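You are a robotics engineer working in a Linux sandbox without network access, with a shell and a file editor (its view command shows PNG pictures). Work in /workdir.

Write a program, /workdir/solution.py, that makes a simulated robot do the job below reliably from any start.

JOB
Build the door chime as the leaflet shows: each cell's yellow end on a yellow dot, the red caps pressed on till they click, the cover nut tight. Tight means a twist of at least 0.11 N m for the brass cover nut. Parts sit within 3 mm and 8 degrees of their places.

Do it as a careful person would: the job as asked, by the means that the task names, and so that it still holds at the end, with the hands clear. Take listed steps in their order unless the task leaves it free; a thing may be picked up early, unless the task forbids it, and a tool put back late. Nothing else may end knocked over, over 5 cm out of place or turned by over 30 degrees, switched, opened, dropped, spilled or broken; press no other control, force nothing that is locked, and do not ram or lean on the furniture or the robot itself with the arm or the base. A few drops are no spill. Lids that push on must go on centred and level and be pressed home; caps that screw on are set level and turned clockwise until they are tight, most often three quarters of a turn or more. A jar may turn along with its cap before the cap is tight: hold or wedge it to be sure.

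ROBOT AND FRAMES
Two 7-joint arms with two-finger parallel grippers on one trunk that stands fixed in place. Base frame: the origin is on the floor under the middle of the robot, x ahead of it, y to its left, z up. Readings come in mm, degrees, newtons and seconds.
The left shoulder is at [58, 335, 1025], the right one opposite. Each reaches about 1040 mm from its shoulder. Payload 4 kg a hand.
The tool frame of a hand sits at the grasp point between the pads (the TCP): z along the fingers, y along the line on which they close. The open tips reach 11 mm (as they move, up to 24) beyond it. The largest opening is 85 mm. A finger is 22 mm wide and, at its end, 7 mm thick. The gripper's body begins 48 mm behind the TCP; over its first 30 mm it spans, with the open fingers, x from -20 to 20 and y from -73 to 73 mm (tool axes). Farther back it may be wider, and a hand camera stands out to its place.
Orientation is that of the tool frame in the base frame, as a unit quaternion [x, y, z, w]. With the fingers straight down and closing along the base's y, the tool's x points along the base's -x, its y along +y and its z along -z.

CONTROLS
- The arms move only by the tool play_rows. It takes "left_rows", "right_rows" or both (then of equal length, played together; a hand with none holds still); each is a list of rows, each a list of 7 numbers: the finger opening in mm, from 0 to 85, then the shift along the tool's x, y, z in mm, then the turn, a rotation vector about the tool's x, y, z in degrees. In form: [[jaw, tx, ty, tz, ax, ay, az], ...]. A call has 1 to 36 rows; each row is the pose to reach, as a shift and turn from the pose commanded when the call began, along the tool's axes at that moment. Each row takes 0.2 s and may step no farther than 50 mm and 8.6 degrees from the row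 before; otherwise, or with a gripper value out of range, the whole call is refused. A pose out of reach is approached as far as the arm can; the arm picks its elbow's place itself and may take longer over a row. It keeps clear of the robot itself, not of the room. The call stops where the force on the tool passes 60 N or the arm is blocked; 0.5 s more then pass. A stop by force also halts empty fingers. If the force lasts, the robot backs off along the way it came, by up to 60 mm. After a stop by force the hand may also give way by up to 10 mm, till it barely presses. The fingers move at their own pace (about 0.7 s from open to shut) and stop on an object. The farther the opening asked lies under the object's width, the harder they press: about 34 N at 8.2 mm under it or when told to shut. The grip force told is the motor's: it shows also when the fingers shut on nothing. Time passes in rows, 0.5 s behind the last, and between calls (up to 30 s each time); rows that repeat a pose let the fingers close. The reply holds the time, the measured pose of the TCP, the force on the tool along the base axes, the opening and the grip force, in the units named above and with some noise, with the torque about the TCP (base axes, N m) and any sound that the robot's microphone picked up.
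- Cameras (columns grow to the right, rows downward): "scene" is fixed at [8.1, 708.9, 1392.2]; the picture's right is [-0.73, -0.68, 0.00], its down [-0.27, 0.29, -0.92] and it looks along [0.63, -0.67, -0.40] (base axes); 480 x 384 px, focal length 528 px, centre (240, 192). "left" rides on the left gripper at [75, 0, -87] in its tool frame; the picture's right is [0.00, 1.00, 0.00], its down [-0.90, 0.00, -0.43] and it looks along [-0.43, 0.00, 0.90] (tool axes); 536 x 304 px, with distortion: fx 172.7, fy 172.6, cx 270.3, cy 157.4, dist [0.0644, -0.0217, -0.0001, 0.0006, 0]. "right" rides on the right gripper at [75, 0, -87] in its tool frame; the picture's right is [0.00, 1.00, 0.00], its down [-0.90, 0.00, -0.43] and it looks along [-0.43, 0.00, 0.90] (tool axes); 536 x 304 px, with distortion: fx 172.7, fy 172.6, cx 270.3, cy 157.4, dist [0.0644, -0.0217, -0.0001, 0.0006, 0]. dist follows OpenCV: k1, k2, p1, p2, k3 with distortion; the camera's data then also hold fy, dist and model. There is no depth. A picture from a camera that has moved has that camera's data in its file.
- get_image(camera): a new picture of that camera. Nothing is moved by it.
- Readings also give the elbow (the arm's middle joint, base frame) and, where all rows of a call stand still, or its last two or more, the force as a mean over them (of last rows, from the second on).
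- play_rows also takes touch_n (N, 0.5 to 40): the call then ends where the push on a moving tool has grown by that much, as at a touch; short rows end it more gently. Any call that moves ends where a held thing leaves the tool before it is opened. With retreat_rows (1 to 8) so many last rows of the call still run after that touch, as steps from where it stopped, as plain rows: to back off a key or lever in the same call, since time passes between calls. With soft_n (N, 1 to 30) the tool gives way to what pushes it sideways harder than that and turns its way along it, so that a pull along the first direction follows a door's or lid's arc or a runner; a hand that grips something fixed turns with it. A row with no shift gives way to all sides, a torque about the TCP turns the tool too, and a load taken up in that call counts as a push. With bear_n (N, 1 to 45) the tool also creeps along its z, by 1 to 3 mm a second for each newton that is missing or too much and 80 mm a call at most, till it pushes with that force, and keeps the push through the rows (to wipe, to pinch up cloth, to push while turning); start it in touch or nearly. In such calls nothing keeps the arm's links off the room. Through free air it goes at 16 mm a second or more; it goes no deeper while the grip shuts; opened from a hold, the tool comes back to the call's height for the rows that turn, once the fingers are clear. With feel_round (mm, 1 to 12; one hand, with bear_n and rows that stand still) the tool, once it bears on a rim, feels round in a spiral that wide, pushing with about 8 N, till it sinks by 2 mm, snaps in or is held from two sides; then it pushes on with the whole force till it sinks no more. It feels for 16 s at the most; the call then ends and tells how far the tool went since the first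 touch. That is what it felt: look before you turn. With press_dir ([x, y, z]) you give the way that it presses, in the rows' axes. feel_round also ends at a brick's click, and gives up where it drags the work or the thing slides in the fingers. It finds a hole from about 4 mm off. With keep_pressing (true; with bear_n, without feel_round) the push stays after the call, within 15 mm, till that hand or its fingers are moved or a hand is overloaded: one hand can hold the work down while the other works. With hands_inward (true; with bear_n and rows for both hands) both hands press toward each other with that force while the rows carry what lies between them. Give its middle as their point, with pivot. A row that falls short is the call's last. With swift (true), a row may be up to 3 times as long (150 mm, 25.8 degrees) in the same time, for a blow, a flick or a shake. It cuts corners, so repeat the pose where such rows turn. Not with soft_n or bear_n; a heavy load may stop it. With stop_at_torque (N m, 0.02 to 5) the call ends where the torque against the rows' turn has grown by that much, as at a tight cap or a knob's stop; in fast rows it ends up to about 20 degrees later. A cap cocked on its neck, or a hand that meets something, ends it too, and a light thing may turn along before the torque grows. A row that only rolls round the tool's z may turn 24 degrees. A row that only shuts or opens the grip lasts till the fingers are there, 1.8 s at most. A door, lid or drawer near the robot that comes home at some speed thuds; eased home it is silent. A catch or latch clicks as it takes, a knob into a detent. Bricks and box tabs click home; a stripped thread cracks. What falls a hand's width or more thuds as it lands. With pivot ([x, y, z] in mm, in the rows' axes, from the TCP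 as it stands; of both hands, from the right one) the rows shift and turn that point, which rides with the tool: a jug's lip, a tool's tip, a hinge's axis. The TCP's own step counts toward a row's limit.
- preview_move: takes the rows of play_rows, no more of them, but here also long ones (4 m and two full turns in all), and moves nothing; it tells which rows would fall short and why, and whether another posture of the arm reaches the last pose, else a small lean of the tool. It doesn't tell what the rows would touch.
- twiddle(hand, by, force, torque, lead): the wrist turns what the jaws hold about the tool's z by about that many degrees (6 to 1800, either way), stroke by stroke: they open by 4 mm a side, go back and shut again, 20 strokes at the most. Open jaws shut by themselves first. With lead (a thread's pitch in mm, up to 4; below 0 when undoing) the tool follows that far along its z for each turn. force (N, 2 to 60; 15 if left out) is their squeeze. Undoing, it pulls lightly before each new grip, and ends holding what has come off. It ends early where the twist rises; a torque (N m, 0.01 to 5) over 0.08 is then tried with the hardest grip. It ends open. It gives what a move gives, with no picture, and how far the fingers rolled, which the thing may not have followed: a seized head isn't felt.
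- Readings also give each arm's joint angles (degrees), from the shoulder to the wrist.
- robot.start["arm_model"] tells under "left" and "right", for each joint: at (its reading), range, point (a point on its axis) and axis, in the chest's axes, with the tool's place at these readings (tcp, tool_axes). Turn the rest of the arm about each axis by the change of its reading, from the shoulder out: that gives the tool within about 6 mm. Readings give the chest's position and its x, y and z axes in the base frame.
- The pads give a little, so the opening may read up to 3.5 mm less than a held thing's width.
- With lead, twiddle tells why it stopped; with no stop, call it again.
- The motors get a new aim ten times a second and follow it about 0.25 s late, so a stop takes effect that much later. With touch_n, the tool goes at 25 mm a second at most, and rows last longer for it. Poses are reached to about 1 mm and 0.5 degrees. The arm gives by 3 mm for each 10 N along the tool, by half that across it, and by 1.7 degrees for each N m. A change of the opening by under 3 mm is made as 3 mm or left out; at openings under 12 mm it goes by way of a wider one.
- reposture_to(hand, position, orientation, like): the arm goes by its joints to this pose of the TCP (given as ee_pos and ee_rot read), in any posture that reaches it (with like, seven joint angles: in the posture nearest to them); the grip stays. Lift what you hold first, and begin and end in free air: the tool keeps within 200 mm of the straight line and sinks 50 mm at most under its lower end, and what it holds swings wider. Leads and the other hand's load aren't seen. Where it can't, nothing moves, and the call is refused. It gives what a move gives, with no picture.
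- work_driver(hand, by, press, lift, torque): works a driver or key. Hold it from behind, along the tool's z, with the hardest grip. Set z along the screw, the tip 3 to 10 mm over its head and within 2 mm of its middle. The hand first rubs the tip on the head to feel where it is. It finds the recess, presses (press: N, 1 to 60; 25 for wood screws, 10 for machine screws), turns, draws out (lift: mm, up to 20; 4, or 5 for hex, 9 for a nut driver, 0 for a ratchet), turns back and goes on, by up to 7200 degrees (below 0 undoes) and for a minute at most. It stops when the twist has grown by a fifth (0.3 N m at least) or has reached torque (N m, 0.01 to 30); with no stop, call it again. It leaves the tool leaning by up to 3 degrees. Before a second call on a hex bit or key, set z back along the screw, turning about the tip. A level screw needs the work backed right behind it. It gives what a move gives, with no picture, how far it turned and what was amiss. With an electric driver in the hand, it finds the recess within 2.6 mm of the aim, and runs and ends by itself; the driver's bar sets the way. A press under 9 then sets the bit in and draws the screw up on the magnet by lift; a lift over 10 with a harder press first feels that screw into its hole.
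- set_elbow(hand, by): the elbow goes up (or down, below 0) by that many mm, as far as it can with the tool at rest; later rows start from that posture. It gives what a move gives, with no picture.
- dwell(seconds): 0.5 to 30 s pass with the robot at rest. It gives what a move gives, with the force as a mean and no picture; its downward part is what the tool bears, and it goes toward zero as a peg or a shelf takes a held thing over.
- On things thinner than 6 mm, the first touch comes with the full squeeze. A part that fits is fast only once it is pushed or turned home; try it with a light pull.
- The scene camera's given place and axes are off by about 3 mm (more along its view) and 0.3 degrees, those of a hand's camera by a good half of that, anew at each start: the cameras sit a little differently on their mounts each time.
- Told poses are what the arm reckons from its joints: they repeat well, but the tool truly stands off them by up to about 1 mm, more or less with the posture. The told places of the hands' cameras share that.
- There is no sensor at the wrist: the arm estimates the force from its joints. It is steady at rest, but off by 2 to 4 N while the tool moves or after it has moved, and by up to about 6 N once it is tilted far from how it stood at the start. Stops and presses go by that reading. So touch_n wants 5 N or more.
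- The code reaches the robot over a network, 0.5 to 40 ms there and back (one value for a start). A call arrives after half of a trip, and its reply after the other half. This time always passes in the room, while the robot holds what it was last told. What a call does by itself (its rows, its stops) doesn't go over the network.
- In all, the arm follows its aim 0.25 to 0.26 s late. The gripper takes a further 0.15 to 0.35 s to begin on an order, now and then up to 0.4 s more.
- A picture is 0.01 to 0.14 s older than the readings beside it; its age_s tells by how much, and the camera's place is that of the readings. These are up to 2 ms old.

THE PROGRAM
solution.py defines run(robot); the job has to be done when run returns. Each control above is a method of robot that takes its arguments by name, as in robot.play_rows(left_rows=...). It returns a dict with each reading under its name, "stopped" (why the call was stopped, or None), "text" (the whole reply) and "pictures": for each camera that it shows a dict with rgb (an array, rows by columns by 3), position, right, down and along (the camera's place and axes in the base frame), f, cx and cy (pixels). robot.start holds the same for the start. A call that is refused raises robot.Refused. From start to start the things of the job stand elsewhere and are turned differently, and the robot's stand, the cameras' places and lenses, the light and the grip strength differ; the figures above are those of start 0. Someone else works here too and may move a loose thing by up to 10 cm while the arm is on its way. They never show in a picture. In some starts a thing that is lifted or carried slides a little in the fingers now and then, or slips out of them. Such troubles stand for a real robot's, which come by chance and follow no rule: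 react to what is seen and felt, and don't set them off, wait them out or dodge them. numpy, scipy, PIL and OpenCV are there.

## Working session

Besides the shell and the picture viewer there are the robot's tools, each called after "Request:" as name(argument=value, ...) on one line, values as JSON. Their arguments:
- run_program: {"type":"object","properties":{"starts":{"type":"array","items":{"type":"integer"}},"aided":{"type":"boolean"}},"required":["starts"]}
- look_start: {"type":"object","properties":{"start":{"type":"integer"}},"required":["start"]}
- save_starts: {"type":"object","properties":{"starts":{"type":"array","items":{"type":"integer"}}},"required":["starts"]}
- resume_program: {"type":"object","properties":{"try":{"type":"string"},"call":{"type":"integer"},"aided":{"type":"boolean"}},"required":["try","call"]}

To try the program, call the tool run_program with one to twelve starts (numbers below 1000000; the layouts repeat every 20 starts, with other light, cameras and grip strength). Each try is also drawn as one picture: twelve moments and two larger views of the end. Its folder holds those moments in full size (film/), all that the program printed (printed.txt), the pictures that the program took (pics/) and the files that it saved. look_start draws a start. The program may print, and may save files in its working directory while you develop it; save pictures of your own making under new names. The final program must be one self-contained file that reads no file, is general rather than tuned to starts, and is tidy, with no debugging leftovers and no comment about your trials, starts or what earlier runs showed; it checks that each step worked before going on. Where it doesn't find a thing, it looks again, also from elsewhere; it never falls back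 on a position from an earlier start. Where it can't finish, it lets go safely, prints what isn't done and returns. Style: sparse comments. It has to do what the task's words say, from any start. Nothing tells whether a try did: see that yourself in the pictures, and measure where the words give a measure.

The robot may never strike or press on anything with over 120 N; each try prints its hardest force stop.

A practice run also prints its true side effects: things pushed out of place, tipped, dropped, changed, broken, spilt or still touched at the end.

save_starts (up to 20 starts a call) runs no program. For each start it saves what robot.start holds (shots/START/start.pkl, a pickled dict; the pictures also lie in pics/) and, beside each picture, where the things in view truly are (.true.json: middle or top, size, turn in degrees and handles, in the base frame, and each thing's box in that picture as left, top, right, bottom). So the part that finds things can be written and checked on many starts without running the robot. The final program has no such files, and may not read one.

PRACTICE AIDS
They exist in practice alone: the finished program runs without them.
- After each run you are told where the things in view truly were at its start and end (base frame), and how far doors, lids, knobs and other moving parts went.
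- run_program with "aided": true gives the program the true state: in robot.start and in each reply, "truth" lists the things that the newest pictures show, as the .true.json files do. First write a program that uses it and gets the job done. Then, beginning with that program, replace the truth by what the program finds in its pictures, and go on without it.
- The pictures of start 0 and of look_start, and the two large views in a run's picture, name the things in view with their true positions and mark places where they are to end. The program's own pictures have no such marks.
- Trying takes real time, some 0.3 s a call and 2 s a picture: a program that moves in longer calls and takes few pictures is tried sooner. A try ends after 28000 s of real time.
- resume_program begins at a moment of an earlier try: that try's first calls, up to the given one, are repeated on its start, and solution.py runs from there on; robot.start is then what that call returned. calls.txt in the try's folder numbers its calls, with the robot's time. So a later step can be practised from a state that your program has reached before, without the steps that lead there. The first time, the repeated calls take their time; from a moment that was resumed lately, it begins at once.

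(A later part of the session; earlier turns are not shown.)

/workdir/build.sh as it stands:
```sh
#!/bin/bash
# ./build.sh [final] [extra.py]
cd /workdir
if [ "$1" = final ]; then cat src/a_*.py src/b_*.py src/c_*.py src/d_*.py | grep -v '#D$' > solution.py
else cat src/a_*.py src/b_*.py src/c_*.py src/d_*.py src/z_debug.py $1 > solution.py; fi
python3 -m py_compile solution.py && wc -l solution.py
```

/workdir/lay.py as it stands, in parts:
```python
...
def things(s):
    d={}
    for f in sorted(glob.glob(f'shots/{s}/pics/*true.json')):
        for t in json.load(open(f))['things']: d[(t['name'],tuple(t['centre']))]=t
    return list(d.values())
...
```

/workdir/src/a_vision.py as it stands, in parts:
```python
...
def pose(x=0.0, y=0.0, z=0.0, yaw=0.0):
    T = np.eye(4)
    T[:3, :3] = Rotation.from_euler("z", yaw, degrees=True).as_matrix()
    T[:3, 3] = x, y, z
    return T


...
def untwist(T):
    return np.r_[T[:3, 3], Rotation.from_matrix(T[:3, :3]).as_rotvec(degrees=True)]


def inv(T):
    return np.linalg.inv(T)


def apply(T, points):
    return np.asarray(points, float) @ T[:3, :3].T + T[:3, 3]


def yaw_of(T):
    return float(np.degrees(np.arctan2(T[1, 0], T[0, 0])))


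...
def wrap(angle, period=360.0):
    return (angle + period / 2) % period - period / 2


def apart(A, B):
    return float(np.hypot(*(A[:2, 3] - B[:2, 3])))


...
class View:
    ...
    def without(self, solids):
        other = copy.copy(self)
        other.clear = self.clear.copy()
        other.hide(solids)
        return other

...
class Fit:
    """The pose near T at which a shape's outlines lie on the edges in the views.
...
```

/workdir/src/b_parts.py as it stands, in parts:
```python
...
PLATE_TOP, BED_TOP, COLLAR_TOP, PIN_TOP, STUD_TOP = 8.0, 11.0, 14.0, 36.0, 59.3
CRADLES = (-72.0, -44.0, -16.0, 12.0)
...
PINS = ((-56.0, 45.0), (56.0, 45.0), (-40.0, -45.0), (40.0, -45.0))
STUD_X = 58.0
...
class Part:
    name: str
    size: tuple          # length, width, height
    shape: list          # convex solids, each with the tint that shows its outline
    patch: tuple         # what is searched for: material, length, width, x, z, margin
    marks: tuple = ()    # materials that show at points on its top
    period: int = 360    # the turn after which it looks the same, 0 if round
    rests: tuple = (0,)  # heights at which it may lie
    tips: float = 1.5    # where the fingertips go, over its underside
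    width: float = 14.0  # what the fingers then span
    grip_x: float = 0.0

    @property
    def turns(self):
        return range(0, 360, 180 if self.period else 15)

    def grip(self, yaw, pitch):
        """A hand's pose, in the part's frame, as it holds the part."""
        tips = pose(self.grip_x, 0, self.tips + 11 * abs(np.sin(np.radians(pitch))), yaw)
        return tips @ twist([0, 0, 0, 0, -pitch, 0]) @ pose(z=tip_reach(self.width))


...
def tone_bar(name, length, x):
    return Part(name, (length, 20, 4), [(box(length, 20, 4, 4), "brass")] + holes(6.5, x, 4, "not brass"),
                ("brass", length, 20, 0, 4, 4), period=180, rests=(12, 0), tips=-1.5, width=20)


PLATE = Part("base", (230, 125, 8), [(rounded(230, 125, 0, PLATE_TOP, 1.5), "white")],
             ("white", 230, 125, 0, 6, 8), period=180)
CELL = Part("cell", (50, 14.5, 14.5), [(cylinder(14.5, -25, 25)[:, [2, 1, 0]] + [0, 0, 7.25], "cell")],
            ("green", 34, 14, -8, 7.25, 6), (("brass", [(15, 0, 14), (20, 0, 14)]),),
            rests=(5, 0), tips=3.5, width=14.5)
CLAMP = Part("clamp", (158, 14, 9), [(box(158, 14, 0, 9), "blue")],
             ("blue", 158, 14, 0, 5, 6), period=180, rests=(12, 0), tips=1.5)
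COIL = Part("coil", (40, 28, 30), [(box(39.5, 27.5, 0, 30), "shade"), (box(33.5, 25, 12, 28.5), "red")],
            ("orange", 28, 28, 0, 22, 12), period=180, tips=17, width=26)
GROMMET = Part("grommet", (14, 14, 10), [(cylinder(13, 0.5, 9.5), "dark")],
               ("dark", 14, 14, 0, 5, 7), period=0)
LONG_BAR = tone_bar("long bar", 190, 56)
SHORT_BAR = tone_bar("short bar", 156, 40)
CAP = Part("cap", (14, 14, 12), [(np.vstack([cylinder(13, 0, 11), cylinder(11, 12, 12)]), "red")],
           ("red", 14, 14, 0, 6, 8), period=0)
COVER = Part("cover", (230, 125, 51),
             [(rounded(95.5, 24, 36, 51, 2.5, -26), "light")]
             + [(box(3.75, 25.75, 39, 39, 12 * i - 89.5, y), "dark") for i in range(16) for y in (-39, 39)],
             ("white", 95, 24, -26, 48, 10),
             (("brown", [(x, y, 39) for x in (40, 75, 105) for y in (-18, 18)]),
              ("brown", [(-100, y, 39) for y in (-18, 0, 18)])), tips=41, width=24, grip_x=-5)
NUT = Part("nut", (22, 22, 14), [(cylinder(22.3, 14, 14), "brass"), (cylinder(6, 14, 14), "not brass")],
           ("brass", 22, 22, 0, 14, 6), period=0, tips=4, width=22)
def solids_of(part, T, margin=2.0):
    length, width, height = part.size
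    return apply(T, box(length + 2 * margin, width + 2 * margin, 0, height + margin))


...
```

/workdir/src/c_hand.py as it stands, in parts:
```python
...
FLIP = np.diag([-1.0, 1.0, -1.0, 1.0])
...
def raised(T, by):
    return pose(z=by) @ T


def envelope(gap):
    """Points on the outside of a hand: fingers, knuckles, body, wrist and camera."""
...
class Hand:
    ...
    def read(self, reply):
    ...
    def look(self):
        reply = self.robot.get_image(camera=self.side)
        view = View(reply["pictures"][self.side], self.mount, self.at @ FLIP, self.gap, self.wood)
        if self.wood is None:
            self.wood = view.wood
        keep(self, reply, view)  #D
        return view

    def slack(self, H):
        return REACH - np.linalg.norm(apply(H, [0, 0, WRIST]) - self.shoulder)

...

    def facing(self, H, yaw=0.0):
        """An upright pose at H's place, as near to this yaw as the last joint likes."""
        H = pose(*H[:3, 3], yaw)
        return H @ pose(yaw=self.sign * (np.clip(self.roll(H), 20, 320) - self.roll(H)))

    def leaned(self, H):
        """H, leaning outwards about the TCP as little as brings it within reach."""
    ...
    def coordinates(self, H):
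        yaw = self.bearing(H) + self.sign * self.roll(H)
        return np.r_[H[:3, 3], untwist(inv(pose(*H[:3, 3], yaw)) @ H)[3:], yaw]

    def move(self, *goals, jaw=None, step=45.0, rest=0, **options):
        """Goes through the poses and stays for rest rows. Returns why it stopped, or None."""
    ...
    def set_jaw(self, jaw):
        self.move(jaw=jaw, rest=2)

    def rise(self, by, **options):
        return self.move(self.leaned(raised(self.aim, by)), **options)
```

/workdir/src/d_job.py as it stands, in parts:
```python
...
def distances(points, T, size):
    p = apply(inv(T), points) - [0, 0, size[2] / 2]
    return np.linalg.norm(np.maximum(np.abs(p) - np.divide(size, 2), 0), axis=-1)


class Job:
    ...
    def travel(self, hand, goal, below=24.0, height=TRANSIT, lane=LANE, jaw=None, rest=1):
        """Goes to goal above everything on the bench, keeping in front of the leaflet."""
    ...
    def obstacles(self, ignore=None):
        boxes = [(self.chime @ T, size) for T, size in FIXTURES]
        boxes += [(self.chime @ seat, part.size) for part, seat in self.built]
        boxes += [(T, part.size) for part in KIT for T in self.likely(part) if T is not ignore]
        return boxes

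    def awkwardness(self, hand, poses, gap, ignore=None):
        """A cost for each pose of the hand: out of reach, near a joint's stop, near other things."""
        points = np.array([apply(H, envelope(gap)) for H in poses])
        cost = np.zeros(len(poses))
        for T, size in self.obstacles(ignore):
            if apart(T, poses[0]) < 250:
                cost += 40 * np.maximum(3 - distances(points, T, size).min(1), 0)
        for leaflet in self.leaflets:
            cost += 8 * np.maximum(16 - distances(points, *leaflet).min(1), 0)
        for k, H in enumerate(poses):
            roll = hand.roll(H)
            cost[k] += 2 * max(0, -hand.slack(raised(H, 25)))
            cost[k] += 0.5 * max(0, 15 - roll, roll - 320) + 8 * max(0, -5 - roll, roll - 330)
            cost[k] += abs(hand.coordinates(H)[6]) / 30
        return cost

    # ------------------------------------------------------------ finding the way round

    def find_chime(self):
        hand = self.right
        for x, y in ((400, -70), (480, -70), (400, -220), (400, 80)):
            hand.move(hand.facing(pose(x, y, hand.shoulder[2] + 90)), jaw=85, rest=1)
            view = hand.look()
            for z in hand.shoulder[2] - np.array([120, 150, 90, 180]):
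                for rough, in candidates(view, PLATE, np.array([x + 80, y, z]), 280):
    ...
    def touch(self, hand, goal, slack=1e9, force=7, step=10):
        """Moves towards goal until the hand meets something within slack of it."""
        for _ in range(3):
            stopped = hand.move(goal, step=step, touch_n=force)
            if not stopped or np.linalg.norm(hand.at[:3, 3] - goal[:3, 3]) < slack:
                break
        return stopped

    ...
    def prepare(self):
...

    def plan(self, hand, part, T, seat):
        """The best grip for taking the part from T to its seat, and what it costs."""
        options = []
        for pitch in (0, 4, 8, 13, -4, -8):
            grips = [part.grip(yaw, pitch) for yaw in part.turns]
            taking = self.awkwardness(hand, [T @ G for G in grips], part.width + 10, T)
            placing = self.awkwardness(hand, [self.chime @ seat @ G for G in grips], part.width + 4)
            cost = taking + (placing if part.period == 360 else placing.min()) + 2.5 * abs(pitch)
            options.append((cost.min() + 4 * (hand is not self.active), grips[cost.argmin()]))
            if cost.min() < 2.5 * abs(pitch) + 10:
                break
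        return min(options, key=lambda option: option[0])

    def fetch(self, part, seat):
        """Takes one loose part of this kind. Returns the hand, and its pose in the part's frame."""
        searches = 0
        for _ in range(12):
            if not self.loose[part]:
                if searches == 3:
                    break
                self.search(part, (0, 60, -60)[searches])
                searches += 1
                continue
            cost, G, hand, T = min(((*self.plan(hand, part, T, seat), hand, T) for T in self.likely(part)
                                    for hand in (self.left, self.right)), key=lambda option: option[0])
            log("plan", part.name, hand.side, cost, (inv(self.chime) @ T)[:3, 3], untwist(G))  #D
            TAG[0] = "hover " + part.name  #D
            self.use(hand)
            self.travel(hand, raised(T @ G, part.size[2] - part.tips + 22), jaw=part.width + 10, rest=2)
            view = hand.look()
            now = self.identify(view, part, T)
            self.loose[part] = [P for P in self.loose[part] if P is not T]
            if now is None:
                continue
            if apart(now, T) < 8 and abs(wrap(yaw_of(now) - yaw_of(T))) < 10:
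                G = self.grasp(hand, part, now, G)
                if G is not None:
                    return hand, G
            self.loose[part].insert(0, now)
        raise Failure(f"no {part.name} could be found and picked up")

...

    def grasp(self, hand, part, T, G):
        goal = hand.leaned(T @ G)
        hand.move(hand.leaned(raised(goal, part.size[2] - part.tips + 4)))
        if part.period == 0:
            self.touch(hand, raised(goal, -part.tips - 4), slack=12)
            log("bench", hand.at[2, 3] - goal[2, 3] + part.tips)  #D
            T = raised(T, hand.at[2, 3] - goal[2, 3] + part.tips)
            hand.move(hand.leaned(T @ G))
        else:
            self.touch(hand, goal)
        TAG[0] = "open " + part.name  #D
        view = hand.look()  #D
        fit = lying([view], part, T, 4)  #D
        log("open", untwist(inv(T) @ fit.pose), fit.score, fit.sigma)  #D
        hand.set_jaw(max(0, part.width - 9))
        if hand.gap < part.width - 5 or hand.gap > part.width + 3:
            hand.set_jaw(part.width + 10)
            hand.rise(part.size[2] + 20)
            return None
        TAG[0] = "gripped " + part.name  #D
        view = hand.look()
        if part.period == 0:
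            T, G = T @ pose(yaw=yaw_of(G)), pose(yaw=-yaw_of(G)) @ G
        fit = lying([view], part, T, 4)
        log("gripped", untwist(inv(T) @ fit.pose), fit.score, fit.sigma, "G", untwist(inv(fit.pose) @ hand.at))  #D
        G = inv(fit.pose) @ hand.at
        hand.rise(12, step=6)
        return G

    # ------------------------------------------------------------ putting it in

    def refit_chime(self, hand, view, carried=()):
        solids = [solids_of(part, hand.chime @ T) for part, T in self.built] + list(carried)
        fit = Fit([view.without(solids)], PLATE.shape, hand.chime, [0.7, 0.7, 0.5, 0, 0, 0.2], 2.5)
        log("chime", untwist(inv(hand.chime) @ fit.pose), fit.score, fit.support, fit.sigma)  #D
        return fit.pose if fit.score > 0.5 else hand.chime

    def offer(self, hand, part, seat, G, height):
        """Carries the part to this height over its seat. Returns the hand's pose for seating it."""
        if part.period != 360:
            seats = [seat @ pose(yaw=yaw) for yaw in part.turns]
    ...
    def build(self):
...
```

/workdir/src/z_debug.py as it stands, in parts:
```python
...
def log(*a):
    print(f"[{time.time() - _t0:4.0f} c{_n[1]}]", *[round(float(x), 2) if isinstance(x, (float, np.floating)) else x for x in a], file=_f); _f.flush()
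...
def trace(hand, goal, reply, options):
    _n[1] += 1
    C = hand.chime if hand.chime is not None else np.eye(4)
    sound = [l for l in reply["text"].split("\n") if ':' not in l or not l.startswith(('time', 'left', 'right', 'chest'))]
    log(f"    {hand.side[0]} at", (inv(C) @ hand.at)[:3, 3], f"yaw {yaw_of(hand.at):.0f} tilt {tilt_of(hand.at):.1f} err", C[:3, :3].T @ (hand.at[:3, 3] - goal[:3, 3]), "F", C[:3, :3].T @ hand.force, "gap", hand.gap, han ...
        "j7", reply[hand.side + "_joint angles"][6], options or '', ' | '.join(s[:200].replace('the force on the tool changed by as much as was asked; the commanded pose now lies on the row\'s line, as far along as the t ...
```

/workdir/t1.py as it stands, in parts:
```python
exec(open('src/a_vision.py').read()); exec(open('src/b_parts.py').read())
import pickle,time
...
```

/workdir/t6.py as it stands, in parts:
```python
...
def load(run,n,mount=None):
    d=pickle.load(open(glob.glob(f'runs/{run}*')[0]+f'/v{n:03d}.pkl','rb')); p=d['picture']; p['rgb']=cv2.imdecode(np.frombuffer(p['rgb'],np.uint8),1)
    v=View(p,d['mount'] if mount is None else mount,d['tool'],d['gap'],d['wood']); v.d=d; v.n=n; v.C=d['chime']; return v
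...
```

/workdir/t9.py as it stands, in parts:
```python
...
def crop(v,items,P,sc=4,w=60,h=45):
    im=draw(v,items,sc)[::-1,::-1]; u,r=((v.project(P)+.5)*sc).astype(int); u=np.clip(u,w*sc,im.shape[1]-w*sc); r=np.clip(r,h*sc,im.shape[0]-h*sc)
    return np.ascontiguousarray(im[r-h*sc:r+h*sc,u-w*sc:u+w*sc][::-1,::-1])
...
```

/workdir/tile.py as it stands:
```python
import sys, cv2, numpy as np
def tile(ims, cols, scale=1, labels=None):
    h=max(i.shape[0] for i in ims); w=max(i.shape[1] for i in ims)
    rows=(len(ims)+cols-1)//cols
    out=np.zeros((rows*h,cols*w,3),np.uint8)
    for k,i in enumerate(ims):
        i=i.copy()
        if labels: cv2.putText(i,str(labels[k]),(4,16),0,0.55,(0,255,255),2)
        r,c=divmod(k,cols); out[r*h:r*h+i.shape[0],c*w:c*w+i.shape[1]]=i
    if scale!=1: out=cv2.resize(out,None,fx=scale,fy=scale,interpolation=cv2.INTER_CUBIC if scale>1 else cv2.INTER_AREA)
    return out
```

```bash
cd /workdir
cat > t11.py <<'E'
from t6 import *
run=sys.argv[1]
SEQ=[(CELL,pose(x,0,BED_TOP,90)) for x in CRADLES]+[(CLAMP,pose(-30,0,26)),(COIL,pose(90,0,8,90))]+[(GROMMET,pose(x,y,14)) for x,y in PINS]+[(LONG_BAR,pose(0,45,24)),(SHORT_BAR,pose(0,-45,24))]+[(CAP,pose(x,y,28)) for x,y in PINS]+[(COVER,pose(0,0,8)),(NUT,pose(58,0,47))]
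D=np.eye(4); k=0
for n in range(19,124):
    try: v=load(run,n)
    except: break
    tag=v.d['tag']
    if tag.startswith('placed'): k+=1
    if not tag.startswith(('offer','placed')): continue
    C=v.C@D; sol=[solids_of(p,C@T,4) for p,T in SEQ[:k]]
    if tag.startswith('offer'):
        p,T=SEQ[k]; z=apply(inv(C),v.tool[:3,3])[2]-p.grip(0,0)[2,3]; sol.append(solids_of(p,C@pose(*T[:2,3],z,yaw_of(T)),4))
    t=time.time(); f=Fit([v.without(sol)],PLATE.shape,C,[3,3,0,0,0,1.5],7)
    ok=f.score>.5 and f.sigma[:2].max()<.3
    print(n,v.d['side'],tag,'yaw %.0f'%yaw_of(v.tool@FLIP),untwist(inv(v.C)@f.pose)[[0,1,5]],round(f.score,2),f.support,f.sigma[[0,1,5]],round(f.swell,2),ok,round(time.time()-t,2))
    if ok: D=inv(v.C)@f.pose
E
python3 t11.py 008_start3
```

```text
22 left offer cell yaw 1 [ 0.   -0.14  0.01] 0.88 268 [0.06 0.05 0.03] -0.19 True 0.02
24 left placed cell yaw 1 [-4.05  1.05  0.63] 0.87 285 [0.06 0.04 0.03] -0.65 True 0.01
28 left offer cell yaw 180 [-3.51  1.48  0.64] 0.81 237 [0.06 0.06 0.04] -0.06 True 0.01
30 left placed cell yaw -180 [-3.64  0.17 -0.01] 0.79 242 [0.06 0.06 0.04] 0.09 True 0.01
34 left offer cell yaw -0 [-4.26  0.97  0.06] 0.95 269 [0.05 0.06 0.03] -0.06 True 0.01
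36 left placed cell yaw 0 [-1.47  0.78 -0.06] 0.94 267 [0.06 0.06 0.04] 0.07 True 0.01
40 left offer cell yaw 180 [-1.06  0.44  0.04] 0.88 251 [0.06 0.06 0.04] -0.17 True 0.01
42 left placed cell yaw -179 [ 1.07 -2.35  2.18] 0.87 259 [0.06 0.06 0.04] -0.52 True 0.01
47 right offer clamp yaw -90 [ 0.79 -2.22  1.9 ] 0.98 210 [0.05 0.07 0.05] -0.17 True 0.01
48 right placed clamp yaw -88 [ 0.73 -2.15  1.87] 0.93 201 [0.05 0.06 0.05] -0.23 True 0.01
58 right offer coil yaw 1 [ 0.36 -2.2   1.89] 0.91 217 [0.1  0.05 0.03] -0.27 True 0.01
60 right placed coil yaw 2 [-0.91 -1.17  2.15] 0.95 257 [0.09 0.05 0.04] -0.1 True 0.01
64 right offer grommet yaw -0 [-0.99 -1.35  2.24] 0.95 295 [0.06 0.03 0.02] -0.28 True 0.01
66 right placed grommet yaw 2 [-1.1  -1.47  2.31] 0.94 280 [0.07 0.03 0.02] -0.49 True 0.01
70 right offer grommet yaw 0 [-1.2  -1.43  2.33] 0.95 287 [0.06 0.03 0.02] -0.29 True 0.01
72 right placed grommet yaw 2 [-1.26 -1.75  2.36] 0.96 272 [0.06 0.03 0.02] -0.41 True 0.01
76 right offer grommet yaw -0 [-1.41  0.42  2.36] 0.88 155 [0.11 0.11 0.05] -0.32 True 0.01
78 right placed grommet yaw 2 [-1.43  0.35  2.46] 0.89 170 [0.1  0.11 0.05] -0.38 True 0.01
82 left offer grommet yaw -0 [-0.8   0.58  2.47] 0.72 126 [0.11 0.12 0.08] -0.15 True 0.01
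83 left placed grommet yaw -1 [-1.38  1.13  2.4 ] 0.91 164 [0.1  0.11 0.05] -0.09 True 0.01
87 right offer long bar yaw -90 [-1.27 -1.5   2.36] 1.0 60 [3.   0.32 0.11] 0.03 False 0.01
89 right placed long bar yaw -89 [-1.28 -4.83  0.99] 0.98 64 [2.99 0.3  0.1 ] 0.07 False 0.01
93 right offer short bar yaw 90 [-1.28 -5.51  0.85] 0.97 63 [3.   0.31 0.11] 0.05 False 0.01
95 right placed short bar yaw 90 [ 0.72 -5.48  0.85] 0.98 65 [1.94 0.28 0.11] 0.0 False 0.01
99 right offer cap yaw -0 [ 0.8  -5.45  0.86] 0.83 72 [0.09 0.23 0.1 ] -0.32 True 0.01
101 right placed cap yaw 0 [ 0.7  -5.29  0.87] 0.89 70 [0.08 0.3  0.09] -0.43 False 0.01
105 right offer cap yaw 0 [ 0.74 -5.35  0.82] 0.9 70 [0.08 0.52 0.11] -0.27 False 0.01
107 right placed cap yaw 1 [ 0.9  -5.64  0.92] 0.92 127 [0.07 0.06 0.03] -0.32 True 0.01
111 right offer cap yaw 0 [ 0.71 -4.39  0.92] 0.72 122 [0.11 0.12 0.06] -0.25 True 0.01
113 right placed cap yaw 1 [ 0.56 -4.08  0.84] 0.97 157 [0.11 0.12 0.05] -0.46 True 0.01
117 right offer cap yaw -0 [ 0.67 -4.39  1.23] 0.79 137 [0.1  0.12 0.05] -0.25 True 0.01
119 right placed cap yaw 0 [ 0.91 -4.05  1.03] 0.76 126 [0.1  0.12 0.06] -0.38 True 0.01
123 right offer cover yaw -90 [ 0.91 -4.05  1.03] 0.0 0 [3.  3.  1.5] 0.0 False 0.01
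```

```bash
cd /workdir && grep -n 'heard' runs/008_start*/log.txt | sed 's/.*\(c[0-9]*\]\)/\1/' | cut -c1-60,120-500; sed -n '66,82p' runs/008_start3/log.txt | cut -c1-250; python3 - <<'E'
from t6 import *
from t9 import crop
ims=[]
for run,n,P in [('008_start3',22,(-40,0,12)),('008_start3',24,(-40,0,12)),('008_start3',34,(-16,0,12)),('008_start3',3,(60,0,12)),('008_start3',2,(60,0,12)),('008_start3',129,(58,0,55))]:
    v=load(run,n); 
    if v.C is None: v.C=load(run,20).C
    ims.append(crop(v,[],apply(load(run,20).C,P),sc=5,w=62,h=48))
cv2.imwrite('mine/o.png',tile(ims,3,1))
E
```

```text
c366]     r at [56.32 43.71 63.5 ] yaw 0 tilt 0.2 err [ 0.3 ar_n': 40} heard: snap
c370]     r at [-40.27 -44.6   63.4 ] yaw 0 tilt 0.7 err [ 0ar_n': 40} heard: snap
c374]     r at [ 38.83 -44.19  63.3 ] yaw 0 tilt 0.4 err [-0ar_n': 40} heard: snap
[ 109 c49] open [ 0.42 -0.66 -0.   -0.    0.   -2.5 ] 0.76 [0.18 0.08 0.   0.   0.   0.31]
[ 111 c50]     l at [-168.55   51.78   33.  ] yaw 1 tilt 0.2 err [-0.34 -0.12  0.75] F [-1.7   0.49  3.6 ] gap 14.4 25.3 j7 143.9  
[ 111 c51]   view 21 left gripped cell
[ 111 c51] gripped [ 0.3  -0.67 -0.    0.    0.   -0.86] 0.8 [0.19 0.15 0.   0.   0.   0.41] G [-0.55  1.14 28.    0.    0.23  1.08]
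[ 113 c52]     l at [-167.65   51.79   44.4 ] yaw 1 tilt 0.2 err [ 0.73 -0.06 -0.23] F [ 0.1  0.5 -0.2] gap 14.4 25.0 j7 144.7  
[ 116 c53]     l at [-73.52  -0.22  57.3 ] yaw 1 tilt 0.3 err [-0.38  0.33  0.31] F [0.49 0.8  1.2 ] gap 14.0 25.5 j7 133.6  
[ 116 c54]   view 22 left offer cell
[ 116 c54] held [-0.06  0.24 -2.38 -0.12  0.33  0.17] 0.87 33 [0.94 0.17 1.34 0.97 1.56 0.37]
[ 116 c54] chime [-0.03 -0.17  0.05 -0.   -0.    0.01] 0.87 266 [0.1  0.11 0.18 0.   0.   0.03]
[ 118 c55]     l at [-73.32  -0.42  55.  ] yaw 1 tilt 0.4 err [-0.45  0.42 -0.41] F [-0.4 -0.4  1. ] gap 14.0 26.2 j7 133.2  
[ 119 c56]     l at [-72.71  -1.02  53.5 ] yaw 0 tilt 0.4 err [ 0.15 -0.17  0.59] F [0.1 0.5 1.8] gap 14.0 25.6 j7 133.4  
[ 119 c56] over [-0.15 -0.13 12.09  0.23 -0.12 -0.33]
[ 121 c57]     l at [-72.72  -0.42  45.1 ] yaw 0 tilt 0.4 err [0.15 0.43 6.69] F [ 0.6 -0.2  2.7] gap 14.0 25.6 j7 133.1 {'touch_n': 7} stopped in row 4 (left hand): TOUCH
[ 121 c57] down [ 0.43 -0.15  3.68  0.23 -0.12 -0.1 ]
[ 122 c58]   view 23 left stuck cell
[ 152 c59]     l at [-76.62  -0.24  38.4 ] yaw 1 tilt 0.5 err [-3.9   0.18 -6.7 ] F [ 3.65 -7.68 10.1 ] gap 14.0 25.1 j7 133.2 {'bear_n': 12, 'feel_round': 3} the left tool went since the first touch: [0.3, 4.1, -6.8]
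[ 152 c59] felt [ 0.66  3.74 -3.02 -0.57  0.34  0.01]
```

View /workdir/mine/o.png

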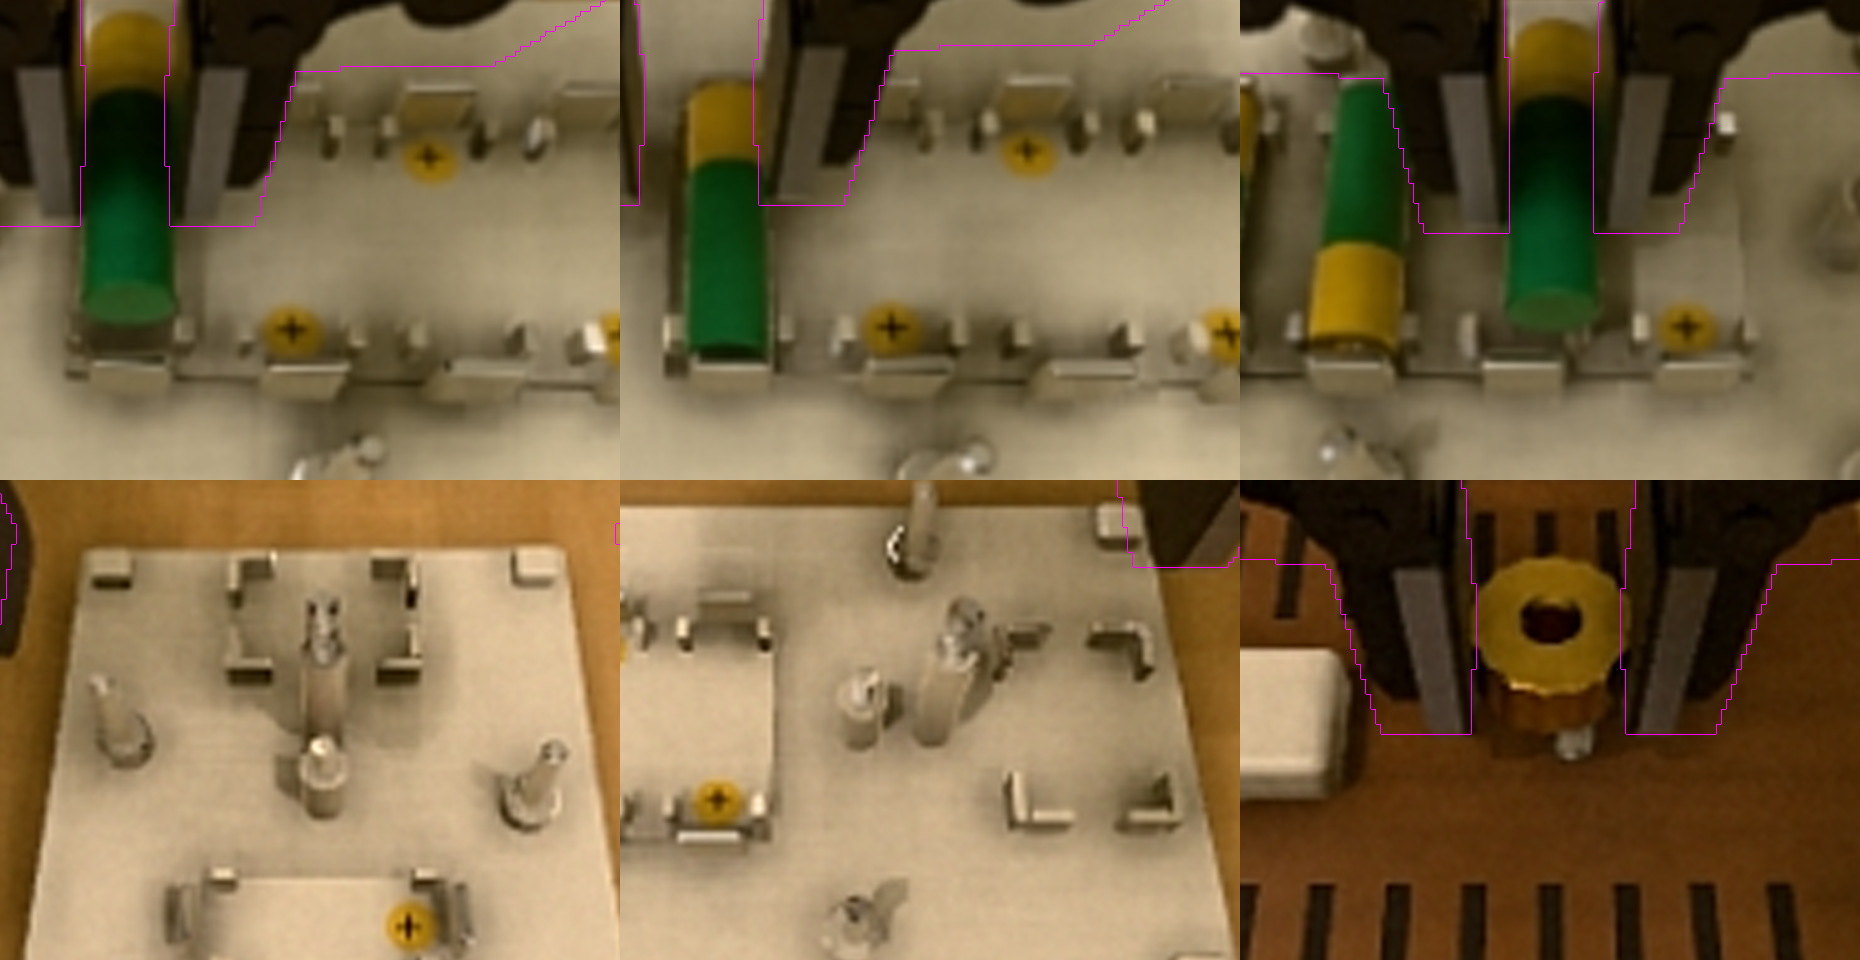

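```bash
cd /workdir && cp -r src src_008 && python3 - <<'E'
import re
s=open('src/d_job.py').read()
a=s.index("    def awkwardness("); b=s.index("    # ------------------------------------------------------------ finding the way round")
s=s[:a]+'''    def crowding(self, poses, gap, ignore):
        """A cost for each pose of a hand that comes near other things."""
        points = np.array([apply(H, envelope(gap)) for H in poses])
        cost = np.zeros(len(poses))
        for T, (length, width, height) in self.obstacles(ignore):
            if apart(T, poses[0]) < 250:
                cost += 40 * np.maximum(3 - distances(points, T, (length, width, height - 3)).min(1), 0)
        for leaflet in self.leaflets:
            cost += 8 * np.maximum(16 - distances(points, *leaflet).min(1), 0)
        return cost

'''+s[b:]
a=s.index("    def plan("); b=s.index("    def fetch(")
s=s[:a]+'''    def plan(self, hand, part, T, seat):
        """The best grip for taking the part from T to its seat, and what it costs."""
        options = []
        for pitch in (0, 4, 8, 13, -4, -8):
            grips = [part.grip(yaw, pitch) for yaw in part.turns]
            taking = [T @ G for G in grips]
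            placing = np.array([hand.strain(self.chime @ seat @ G) for G in grips])
            cost = (self.crowding(taking, part.width + 10, T) + [hand.strain(H) for H in taking]
                    + (placing if part.period == 360 else placing.min()) + 2.5 * abs(pitch))
            options.append((cost.min() + 4 * (hand is not self.active), grips[cost.argmin()]))
            if cost.min() < 2.5 * abs(pitch) + 10:
                break
        return min(options, key=lambda option: option[0])

'''+s[b:]
a=s.index("    def grasp(")
s=s[:a]+'''    def grasp(self, hand, part, T, G):
        goal = hand.leaned(T @ G)
        hand.move(hand.leaned(raised(goal, part.size[2] - part.tips + 4)))
        self.touch(hand, goal)
        hand.set_jaw(part.width - part.squeeze)
        if not self.holds(hand, part):
            hand.set_jaw(part.width + 10)
            hand.rise(part.size[2] + 20)
            return None
        G = inv(T) @ hand.at
        if not part.period:
            G = pose(yaw=-yaw_of(G)) @ G
        G = pose(yaw=wrap(-yaw_of(G), 180)) @ G
        G[1, 3] = 0
        hand.rise(12, step=6)
        return G

    def holds(self, hand, part):
        return hand.squeeze > 2 and -5 < hand.gap - part.width < 3

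    # ------------------------------------------------------------ putting it in

    def track(self, hand, view, carried=()):
        """Follows the base, which stands loose on the bench. Tells whether it was seen well."""
        solids = [solids_of(part, hand.chime @ T) for part, T in self.built] + list(carried)
        fit = Fit([view.without(solids)], PLATE.shape, hand.chime, [3, 3, 0, 0, 0, 1.5], 7)
        log("chime", untwist(inv(hand.chime) @ fit.pose)[[0, 1, 5]], fit.score, fit.support, fit.sigma[[0, 1, 5]], fit.swell)  #D
        if fit.score < 0.6 or fit.sigma[:2].max() > 0.3:
            return False
        shift = inv(hand.chime) @ fit.pose
        for owner in (self, self.left, self.right):
            owner.chime = owner.chime @ shift
        return True

    def lookout(self, hand, H):
        """A pose turned like H from which the camera sees the base's rim from within."""
        local = inv(hand.chime) @ H
        turn = np.radians(yaw_of(local))
        local[:3, 3] = 0, 40 * np.sin(turn), 100
        return hand.chime @ local

    def sight(self, hand, part, seat, G):
        """Looks at the base and at the held part. Returns the grip as it is now."""
        self.travel(hand, self.lookout(hand, hand.chime @ seat @ G), max(24, G[2, 3]), rest=2)
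        TAG[0] = "offer " + part.name  #D
        view = hand.look()
        T = hand.at @ inv(G)
        fit = Fit([view], part.shape, T, part.play, 4)
        log("held", untwist(inv(T) @ fit.pose), fit.score, fit.support, fit.sigma)  #D
        self.track(hand, view, [solids_of(part, fit.pose)])
        return inv(fit.pose) @ hand.at

    def approach(self, hand, goal, entry):
        """Comes down in short steps, each of which corrects the last one's error."""
        self.travel(hand, raised(goal, entry + 9), height=0)
        for height in (6, 3.5, 1.5):
            hand.move(raised(goal, entry + height), step=3, rest=1)

    def turned(self, hand, part, seat, G):
        """Of the ways round in which the part fits its seat, the easiest for the hand."""
        yaws = (0,) if part.period == 360 else (0, 180) if part.period else (90, 75, 105, 60, 120, -90)
        return min((seat @ pose(yaw=yaw) for yaw in yaws), key=lambda S: hand.strain(hand.chime @ S @ G))


def run(robot):
    Job(robot).build()
'''
open('src/d_job.py','w').write(s)
s=open('src/c_hand.py').read()
s=s.replace('''    def facing(self''','''    def strain(self, H):
        """A cost for a pose: beyond reach, across the trunk, near the last joint's stops."""
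        roll = self.roll(H)
        return (2 * max(0, -self.slack(raised(H, 25))) + max(0, -self.sign * H[1, 3] - 130)
                + 0.5 * max(0, 10 - roll, roll - 320) + 8 * max(0, -5 - roll, roll - 330)
                + abs(self.coordinates(H)[6]) / 30)

    def facing(self''')
open('src/c_hand.py','w').write(s)
s=open('src/b_parts.py').read()
s=s.replace('''    grip_x: float = 0.0
''','''    grip_x: float = 0.0
    squeeze: float = 9.0                      # how far under its width the fingers are sent
    play: tuple = (2, 0.3, 0, 0, 0, 0)        # how it may be off in the fingers
''')
s=s.replace("period=180, rests=(12, 0), tips=-1.5, width=20)","period=180, rests=(12, 0), tips=-1.5, width=20,\n                play=(2, 0.5, 1, 1, 2, 1))")
s=s.replace("rests=(12, 0), tips=1.5)","rests=(12, 0), tips=1.5, play=(2, 0.5, 0.3, 0.3, 1, 1))")
s=s.replace("grip_x=-5)","grip_x=-5,\n             play=(2, 0.5, 1, 1, 2, 1))")
s=s.replace('''("dark", 14, 14, 0, 5, 7), period=0)''','''("dark", 14, 14, 0, 5, 7), period=0, squeeze=2.5)''')
open('src/b_parts.py','w').write(s)
E
cat > x1.py <<'E'

def probe(job, part, seat, entry, offsets, depth=3.0, force=7):
    hand, G = job.fetch(part, seat)
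    seat = job.turned(hand, part, seat, G)
    for k, (du, dv) in enumerate(offsets):
        if k % 3 == 0:
            G = job.sight(hand, part, seat, G)
        aim = hand.chime @ seat @ G
        goal = hand.chime @ pose(du, dv) @ seat @ G
        job.approach(hand, goal, entry)
        e0 = hand.chime[:3, :3].T @ (hand.at[:3, 3] - aim[:3, 3])
        hand.move(raised(goal, entry - depth - 1.5), step=2, touch_n=force)
        e = hand.chime[:3, :3].T @ (hand.at[:3, 3] - aim[:3, 3])
        log("PROBE", part.name, (du, dv), "before", e0[:2], "after", e[:2], "in by %.1f" % (entry - e[2]), "F", hand.chime[:3, :3].T @ hand.force, hand.gap, hand.squeeze)
        hand.move(raised(hand.aim, 9), step=3)
    G = job.sight(hand, part, seat, G)
    return hand, seat, G

def run(robot):
    job = Job(robot); job.prepare()
    cross = [(0, 0)] + [p for d in (0.7, 1.4, 2.1) for p in ((d, 0), (-d, 0), (0, d), (0, -d))]
    def finish(hand, part, seat, G, entry, force, deep):
        goal = hand.chime @ seat @ G
        job.approach(hand, goal, entry)
        for f in force:
            hand.move(raised(goal, -deep), step=2, touch_n=f)
            log("PUSH", part.name, f, hand.chime[:3, :3].T @ (hand.at[:3, 3] - goal[:3, 3]))
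        hand.set_jaw(part.width + 4); hand.rise(25)
        job.needed[part] -= 1; job.built.append((part, seat))
    for k in range(2):
        hand, seat, G = probe(job, CELL, pose(CRADLES[k], 0, BED_TOP, 90 * job.sides[k]), 9, cross[:1])
        finish(hand, CELL, seat, G, 9, (7, 15, 30), 15)
    hand, seat, G = probe(job, GROMMET, pose(*PINS[1], 14), 22, cross)
    finish(hand, GROMMET, seat, G, 22, (7, 12), 3)
    hand, seat, G = probe(job, CAP, pose(*PINS[3], 28), 8, cross)
    finish(hand, CAP, seat, G, 8, (7, 15), 0)
    hand, seat, G = probe(job, NUT, pose(STUD_X, 0, 47), 12.3, cross[:1] + cross[5:] + [(3, 0), (0, 3)])
    goal = hand.chime @ seat @ G
    job.approach(hand, goal, 12.3)
    hand.move(goal, step=2, touch_n=7)
    log("NUT", hand.chime[:3, :3].T @ (hand.at[:3, 3] - goal[:3, 3]))
    for _ in range(2):
        reply = robot.twiddle(hand=hand.side, by=720, force=15, torque=0.15, lead=1.0)
        hand.read(reply); hand.aim, hand.jaw = hand.at, hand.gap
        trace(hand, goal, reply, None)
    hand.rise(30); hand.look()
E
./build.sh x1.py
```

```text
952 solution.py
```

Request:
run_program(starts=[1,2,4,8])

```text
start 1: the program ran to its end; ended at 583 s after 395 calls; force stops 0; side effects: none; picture: runs/009_start1/film.png
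truly, at the start (base frame, mm): rubber grommet middle [442.0, 126.0, 910.0], turned -56.0 degrees; green chime cell middle [519.0, 209.0, 917.0], turned -91.0 degrees; rubber grommet middle [368.0, 5.0, 910.0], turned -29.0 degrees; green chime cell middle [518.0, 164.0, 917.0], turned -91.0 degrees; rubber grommet middle [386.0, 97.0, 910.0], turned 101.0 degrees; green chime cell middle [518.0, 119.0, 917.0], turned -91.0 degrees; rubber grommet middle [379.0, 158.0, 910.0], turned 21.0 degrees; green chime cell middle [517.0, 74.0, 917.0], turned -91.0 degrees; long tone bar middle [496.0, -344.0, 919.0], turned -94.0 degrees; short tone bar middle [445.0, -341.0, 919.0], turned -94.0 degrees; blue cell clamp middle [397.0, -338.0, 921.0], turned -94.0 degrees; striker coil middle [560.0, -252.0, 920.0], turned 41.0 degrees; brown chime cover middle [683.0, -333.0, 930.0], turned -89.0 degrees; red push cap middle [384.0, -31.0, 911.0], turned -37.0 degrees; red push cap middle [486.0, 273.0, 911.0], turned -145.0 degrees; red push cap middle [457.0, 77.0, 911.0], turned -60.0 degrees
truly, at the end (base frame, mm): rubber grommet middle [512.0, -142.0, 924.0], turned -67.0 degrees; green chime cell middle [519.0, 211.0, 917.0], turned -91.0 degrees; rubber grommet middle [368.0, 5.0, 910.0], turned -29.0 degrees; green chime cell middle [518.0, 166.0, 917.0], turned -91.0 degrees; rubber grommet middle [386.0, 97.0, 910.0], turned 101.0 degrees; green chime cell middle [470.0, -13.0, 923.0], turned -91.0 degrees; rubber grommet middle [379.0, 158.0, 910.0], turned 21.0 degrees; green chime cell middle [470.0, -42.0, 923.0], turned 89.0 degrees; long tone bar middle [496.0, -344.0, 919.0], turned -94.0 degrees; short tone bar middle [445.0, -341.0, 919.0], turned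 -94.0 degrees; blue cell clamp middle [397.0, -338.0, 921.0], turned -94.0 degrees; striker coil middle [560.0, -252.0, 920.0], turned 41.0 degrees; brown chime cover middle [683.0, -333.0, 930.0], turned -89.0 degrees; red push cap middle [422.0, -124.0, 940.0], turned -38.0 degrees; red push cap middle [457.0, 77.0, 911.0], turned -60.0 degrees; red push cap middle [451.0, 194.0, 911.0], turned -142.0 degrees

start 2: the program ran to its end; ended at 571 s after 401 calls; force stops 0; side effects: none; picture: runs/009_start2/film.png
truly, at the start (base frame, mm): rubber grommet middle [408.0, 123.0, 910.0], turned 49.0 degrees; green chime cell middle [476.0, 204.0, 917.0], turned -80.0 degrees; rubber grommet middle [441.0, 258.0, 910.0], turned 112.0 degrees; green chime cell middle [484.0, 159.0, 917.0], turned -80.0 degrees; rubber grommet middle [367.0, -54.0, 910.0], turned -108.0 degrees; green chime cell middle [492.0, 115.0, 917.0], turned -80.0 degrees; rubber grommet middle [384.0, -174.0, 910.0], turned -119.0 degrees; green chime cell middle [500.0, 71.0, 917.0], turned -80.0 degrees; long tone bar middle [517.0, -323.0, 919.0], turned -85.0 degrees; short tone bar middle [466.0, -327.0, 919.0], turned -85.0 degrees; blue cell clamp middle [418.0, -331.0, 921.0], turned -85.0 degrees; striker coil middle [569.0, -354.0, 920.0], turned -4.0 degrees; brown chime cover middle [676.0, -343.0, 930.0], turned -84.0 degrees; red push cap middle [574.0, 292.0, 911.0], turned -98.0 degrees; red push cap middle [387.0, 39.0, 911.0], turned -4.0 degrees; red push cap middle [409.0, 160.0, 911.0], turned 31.0 degrees
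truly, at the end (base frame, mm): rubber grommet middle [408.0, 123.0, 910.0], turned 49.0 degrees; green chime cell middle [476.0, 205.0, 917.0], turned -80.0 degrees; rubber grommet middle [441.0, 258.0, 910.0], turned 112.0 degrees; green chime cell middle [484.0, 161.0, 917.0], turned -80.0 degrees; rubber grommet middle [521.0, -146.0, 924.0], turned -112.0 degrees; green chime cell middle [479.0, -45.0, 923.0], turned 89.0 degrees; rubber grommet middle [384.0, -174.0, 910.0], turned -119.0 degrees; green chime cell middle [479.0, -17.0, 923.0], turned -91.0 degrees; long tone bar middle [517.0, -323.0, 919.0], turned -85.0 degrees; short tone bar middle [466.0, -327.0, 919.0], turned -85.0 degrees; blue cell clamp middle [418.0, -331.0, 921.0], turned -85.0 degrees; striker coil middle [569.0, -354.0, 920.0], turned -4.0 degrees; brown chime cover middle [676.0, -343.0, 930.0], turned -84.0 degrees; red push cap middle [574.0, 292.0, 911.0], turned -98.0 degrees; red push cap middle [432.0, -128.0, 940.0], turned -20.0 degrees; red push cap middle [409.0, 160.0, 911.0], turned 31.0 degrees

start 4: the program ran to its end; ended at 590 s after 397 calls; force stops 0; side effects: none; picture: runs/009_start4/film.png
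truly, at the start (base frame, mm): rubber grommet middle [389.0, 36.0, 910.0], turned -134.0 degrees; green chime cell middle [499.0, 176.0, 917.0], turned -82.0 degrees; rubber grommet middle [383.0, -75.0, 910.0], turned 28.0 degrees; green chime cell middle [505.0, 131.0, 917.0], turned -82.0 degrees; rubber grommet middle [434.0, 68.0, 910.0], turned 109.0 degrees; green chime cell middle [512.0, 87.0, 917.0], turned -82.0 degrees; rubber grommet middle [433.0, 18.0, 910.0], turned -75.0 degrees; green chime cell middle [518.0, 42.0, 917.0], turned -82.0 degrees; long tone bar middle [506.0, -388.0, 919.0], turned -103.0 degrees; short tone bar middle [456.0, -376.0, 919.0], turned -103.0 degrees; blue cell clamp middle [409.0, -365.0, 921.0], turned -103.0 degrees; striker coil middle [580.0, -357.0, 920.0], turned -3.0 degrees; brown chime cover middle [685.0, -389.0, 930.0], turned -89.0 degrees; red push cap middle [403.0, 151.0, 911.0], turned 163.0 degrees; red push cap middle [547.0, 230.0, 911.0], turned 142.0 degrees; red push cap middle [411.0, 220.0, 911.0], turned -17.0 degrees
truly, at the end (base frame, mm): rubber grommet middle [389.0, 36.0, 910.0], turned -134.0 degrees; green chime cell middle [471.0, -95.0, 923.0], turned 91.0 degrees; rubber grommet middle [516.0, -193.0, 924.0], turned 11.0 degrees; green chime cell middle [470.0, -67.0, 923.0], turned -89.0 degrees; rubber grommet middle [434.0, 68.0, 910.0], turned 109.0 degrees; green chime cell middle [512.0, 85.0, 917.0], turned -82.0 degrees; rubber grommet middle [433.0, 18.0, 910.0], turned -75.0 degrees; green chime cell middle [518.0, 41.0, 917.0], turned -82.0 degrees; long tone bar middle [506.0, -388.0, 919.0], turned -103.0 degrees; short tone bar middle [456.0, -376.0, 919.0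], turned -103.0 degrees; blue cell clamp middle [409.0, -365.0, 921.0], turned -103.0 degrees; striker coil middle [580.0, -357.0, 920.0], turned -3.0 degrees; brown chime cover middle [685.0, -389.0, 930.0], turned -89.0 degrees; red push cap middle [403.0, 151.0, 911.0], turned 163.0 degrees; red push cap middle [411.0, 220.0, 911.0], turned -17.0 degrees; red push cap middle [426.0, -179.0, 940.0], turned 65.0 degrees

start 8: the program ran to its end; ended at 587 s after 396 calls; force stops 0; side effects: none; picture: runs/009_start8/film.png
truly, at the start (base frame, mm): rubber grommet middle [416.0, 278.0, 910.0], turned -44.0 degrees; green chime cell middle [576.0, 267.0, 917.0], turned -90.0 degrees; rubber grommet middle [432.0, -23.0, 910.0], turned -25.0 degrees; green chime cell middle [576.0, 222.0, 917.0], turned -90.0 degrees; rubber grommet middle [515.0, 336.0, 910.0], turned 2.0 degrees; green chime cell middle [576.0, 177.0, 917.0], turned -90.0 degrees; rubber grommet middle [439.0, 121.0, 910.0], turned -169.0 degrees; green chime cell middle [576.0, 132.0, 917.0], turned -90.0 degrees; long tone bar middle [564.0, -299.0, 919.0], turned -90.0 degrees; short tone bar middle [513.0, -299.0, 919.0], turned -90.0 degrees; blue cell clamp middle [465.0, -300.0, 921.0], turned -90.0 degrees; striker coil middle [623.0, -256.0, 920.0], turned 143.0 degrees; brown chime cover middle [734.0, -271.0, 930.0], turned -90.0 degrees; red push cap middle [509.0, 171.0, 911.0], turned 37.0 degrees; red push cap middle [484.0, 335.0, 911.0], turned 19.0 degrees; red push cap middle [431.0, 89.0, 911.0], turned 102.0 degrees
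truly, at the end (base frame, mm): rubber grommet middle [416.0, 278.0, 910.0], turned -44.0 degrees; green chime cell middle [576.0, 269.0, 917.0], turned -90.0 degrees; rubber grommet middle [432.0, -23.0, 910.0], turned -25.0 degrees; green chime cell middle [522.0, 41.0, 923.0], turned -92.0 degrees; rubber grommet middle [515.0, 336.0, 910.0], turned 2.0 degrees; green chime cell middle [576.0, 179.0, 917.0], turned -90.0 degrees; rubber grommet middle [438.0, 122.0, 910.0], turned -158.0 degrees; green chime cell middle [522.0, 13.0, 923.0], turned 89.0 degrees; long tone bar middle [564.0, -299.0, 919.0], turned -90.0 degrees; short tone bar middle [513.0, -299.0, 919.0], turned -90.0 degrees; blue cell clamp middle [465.0, -300.0, 921.0], turned -90.0 degrees; striker coil middle [623.0, -256.0, 920.0], turned 143.0 degrees; brown chime cover middle [734.0, -271.0, 930.0], turned -90.0 degrees; red push cap middle [509.0, 171.0, 911.0], turned 37.0 degrees; red push cap middle [484.0, 335.0, 911.0], turned 19.0 degrees; red push cap middle [474.0, -70.0, 940.0], turned 102.0 degrees
```

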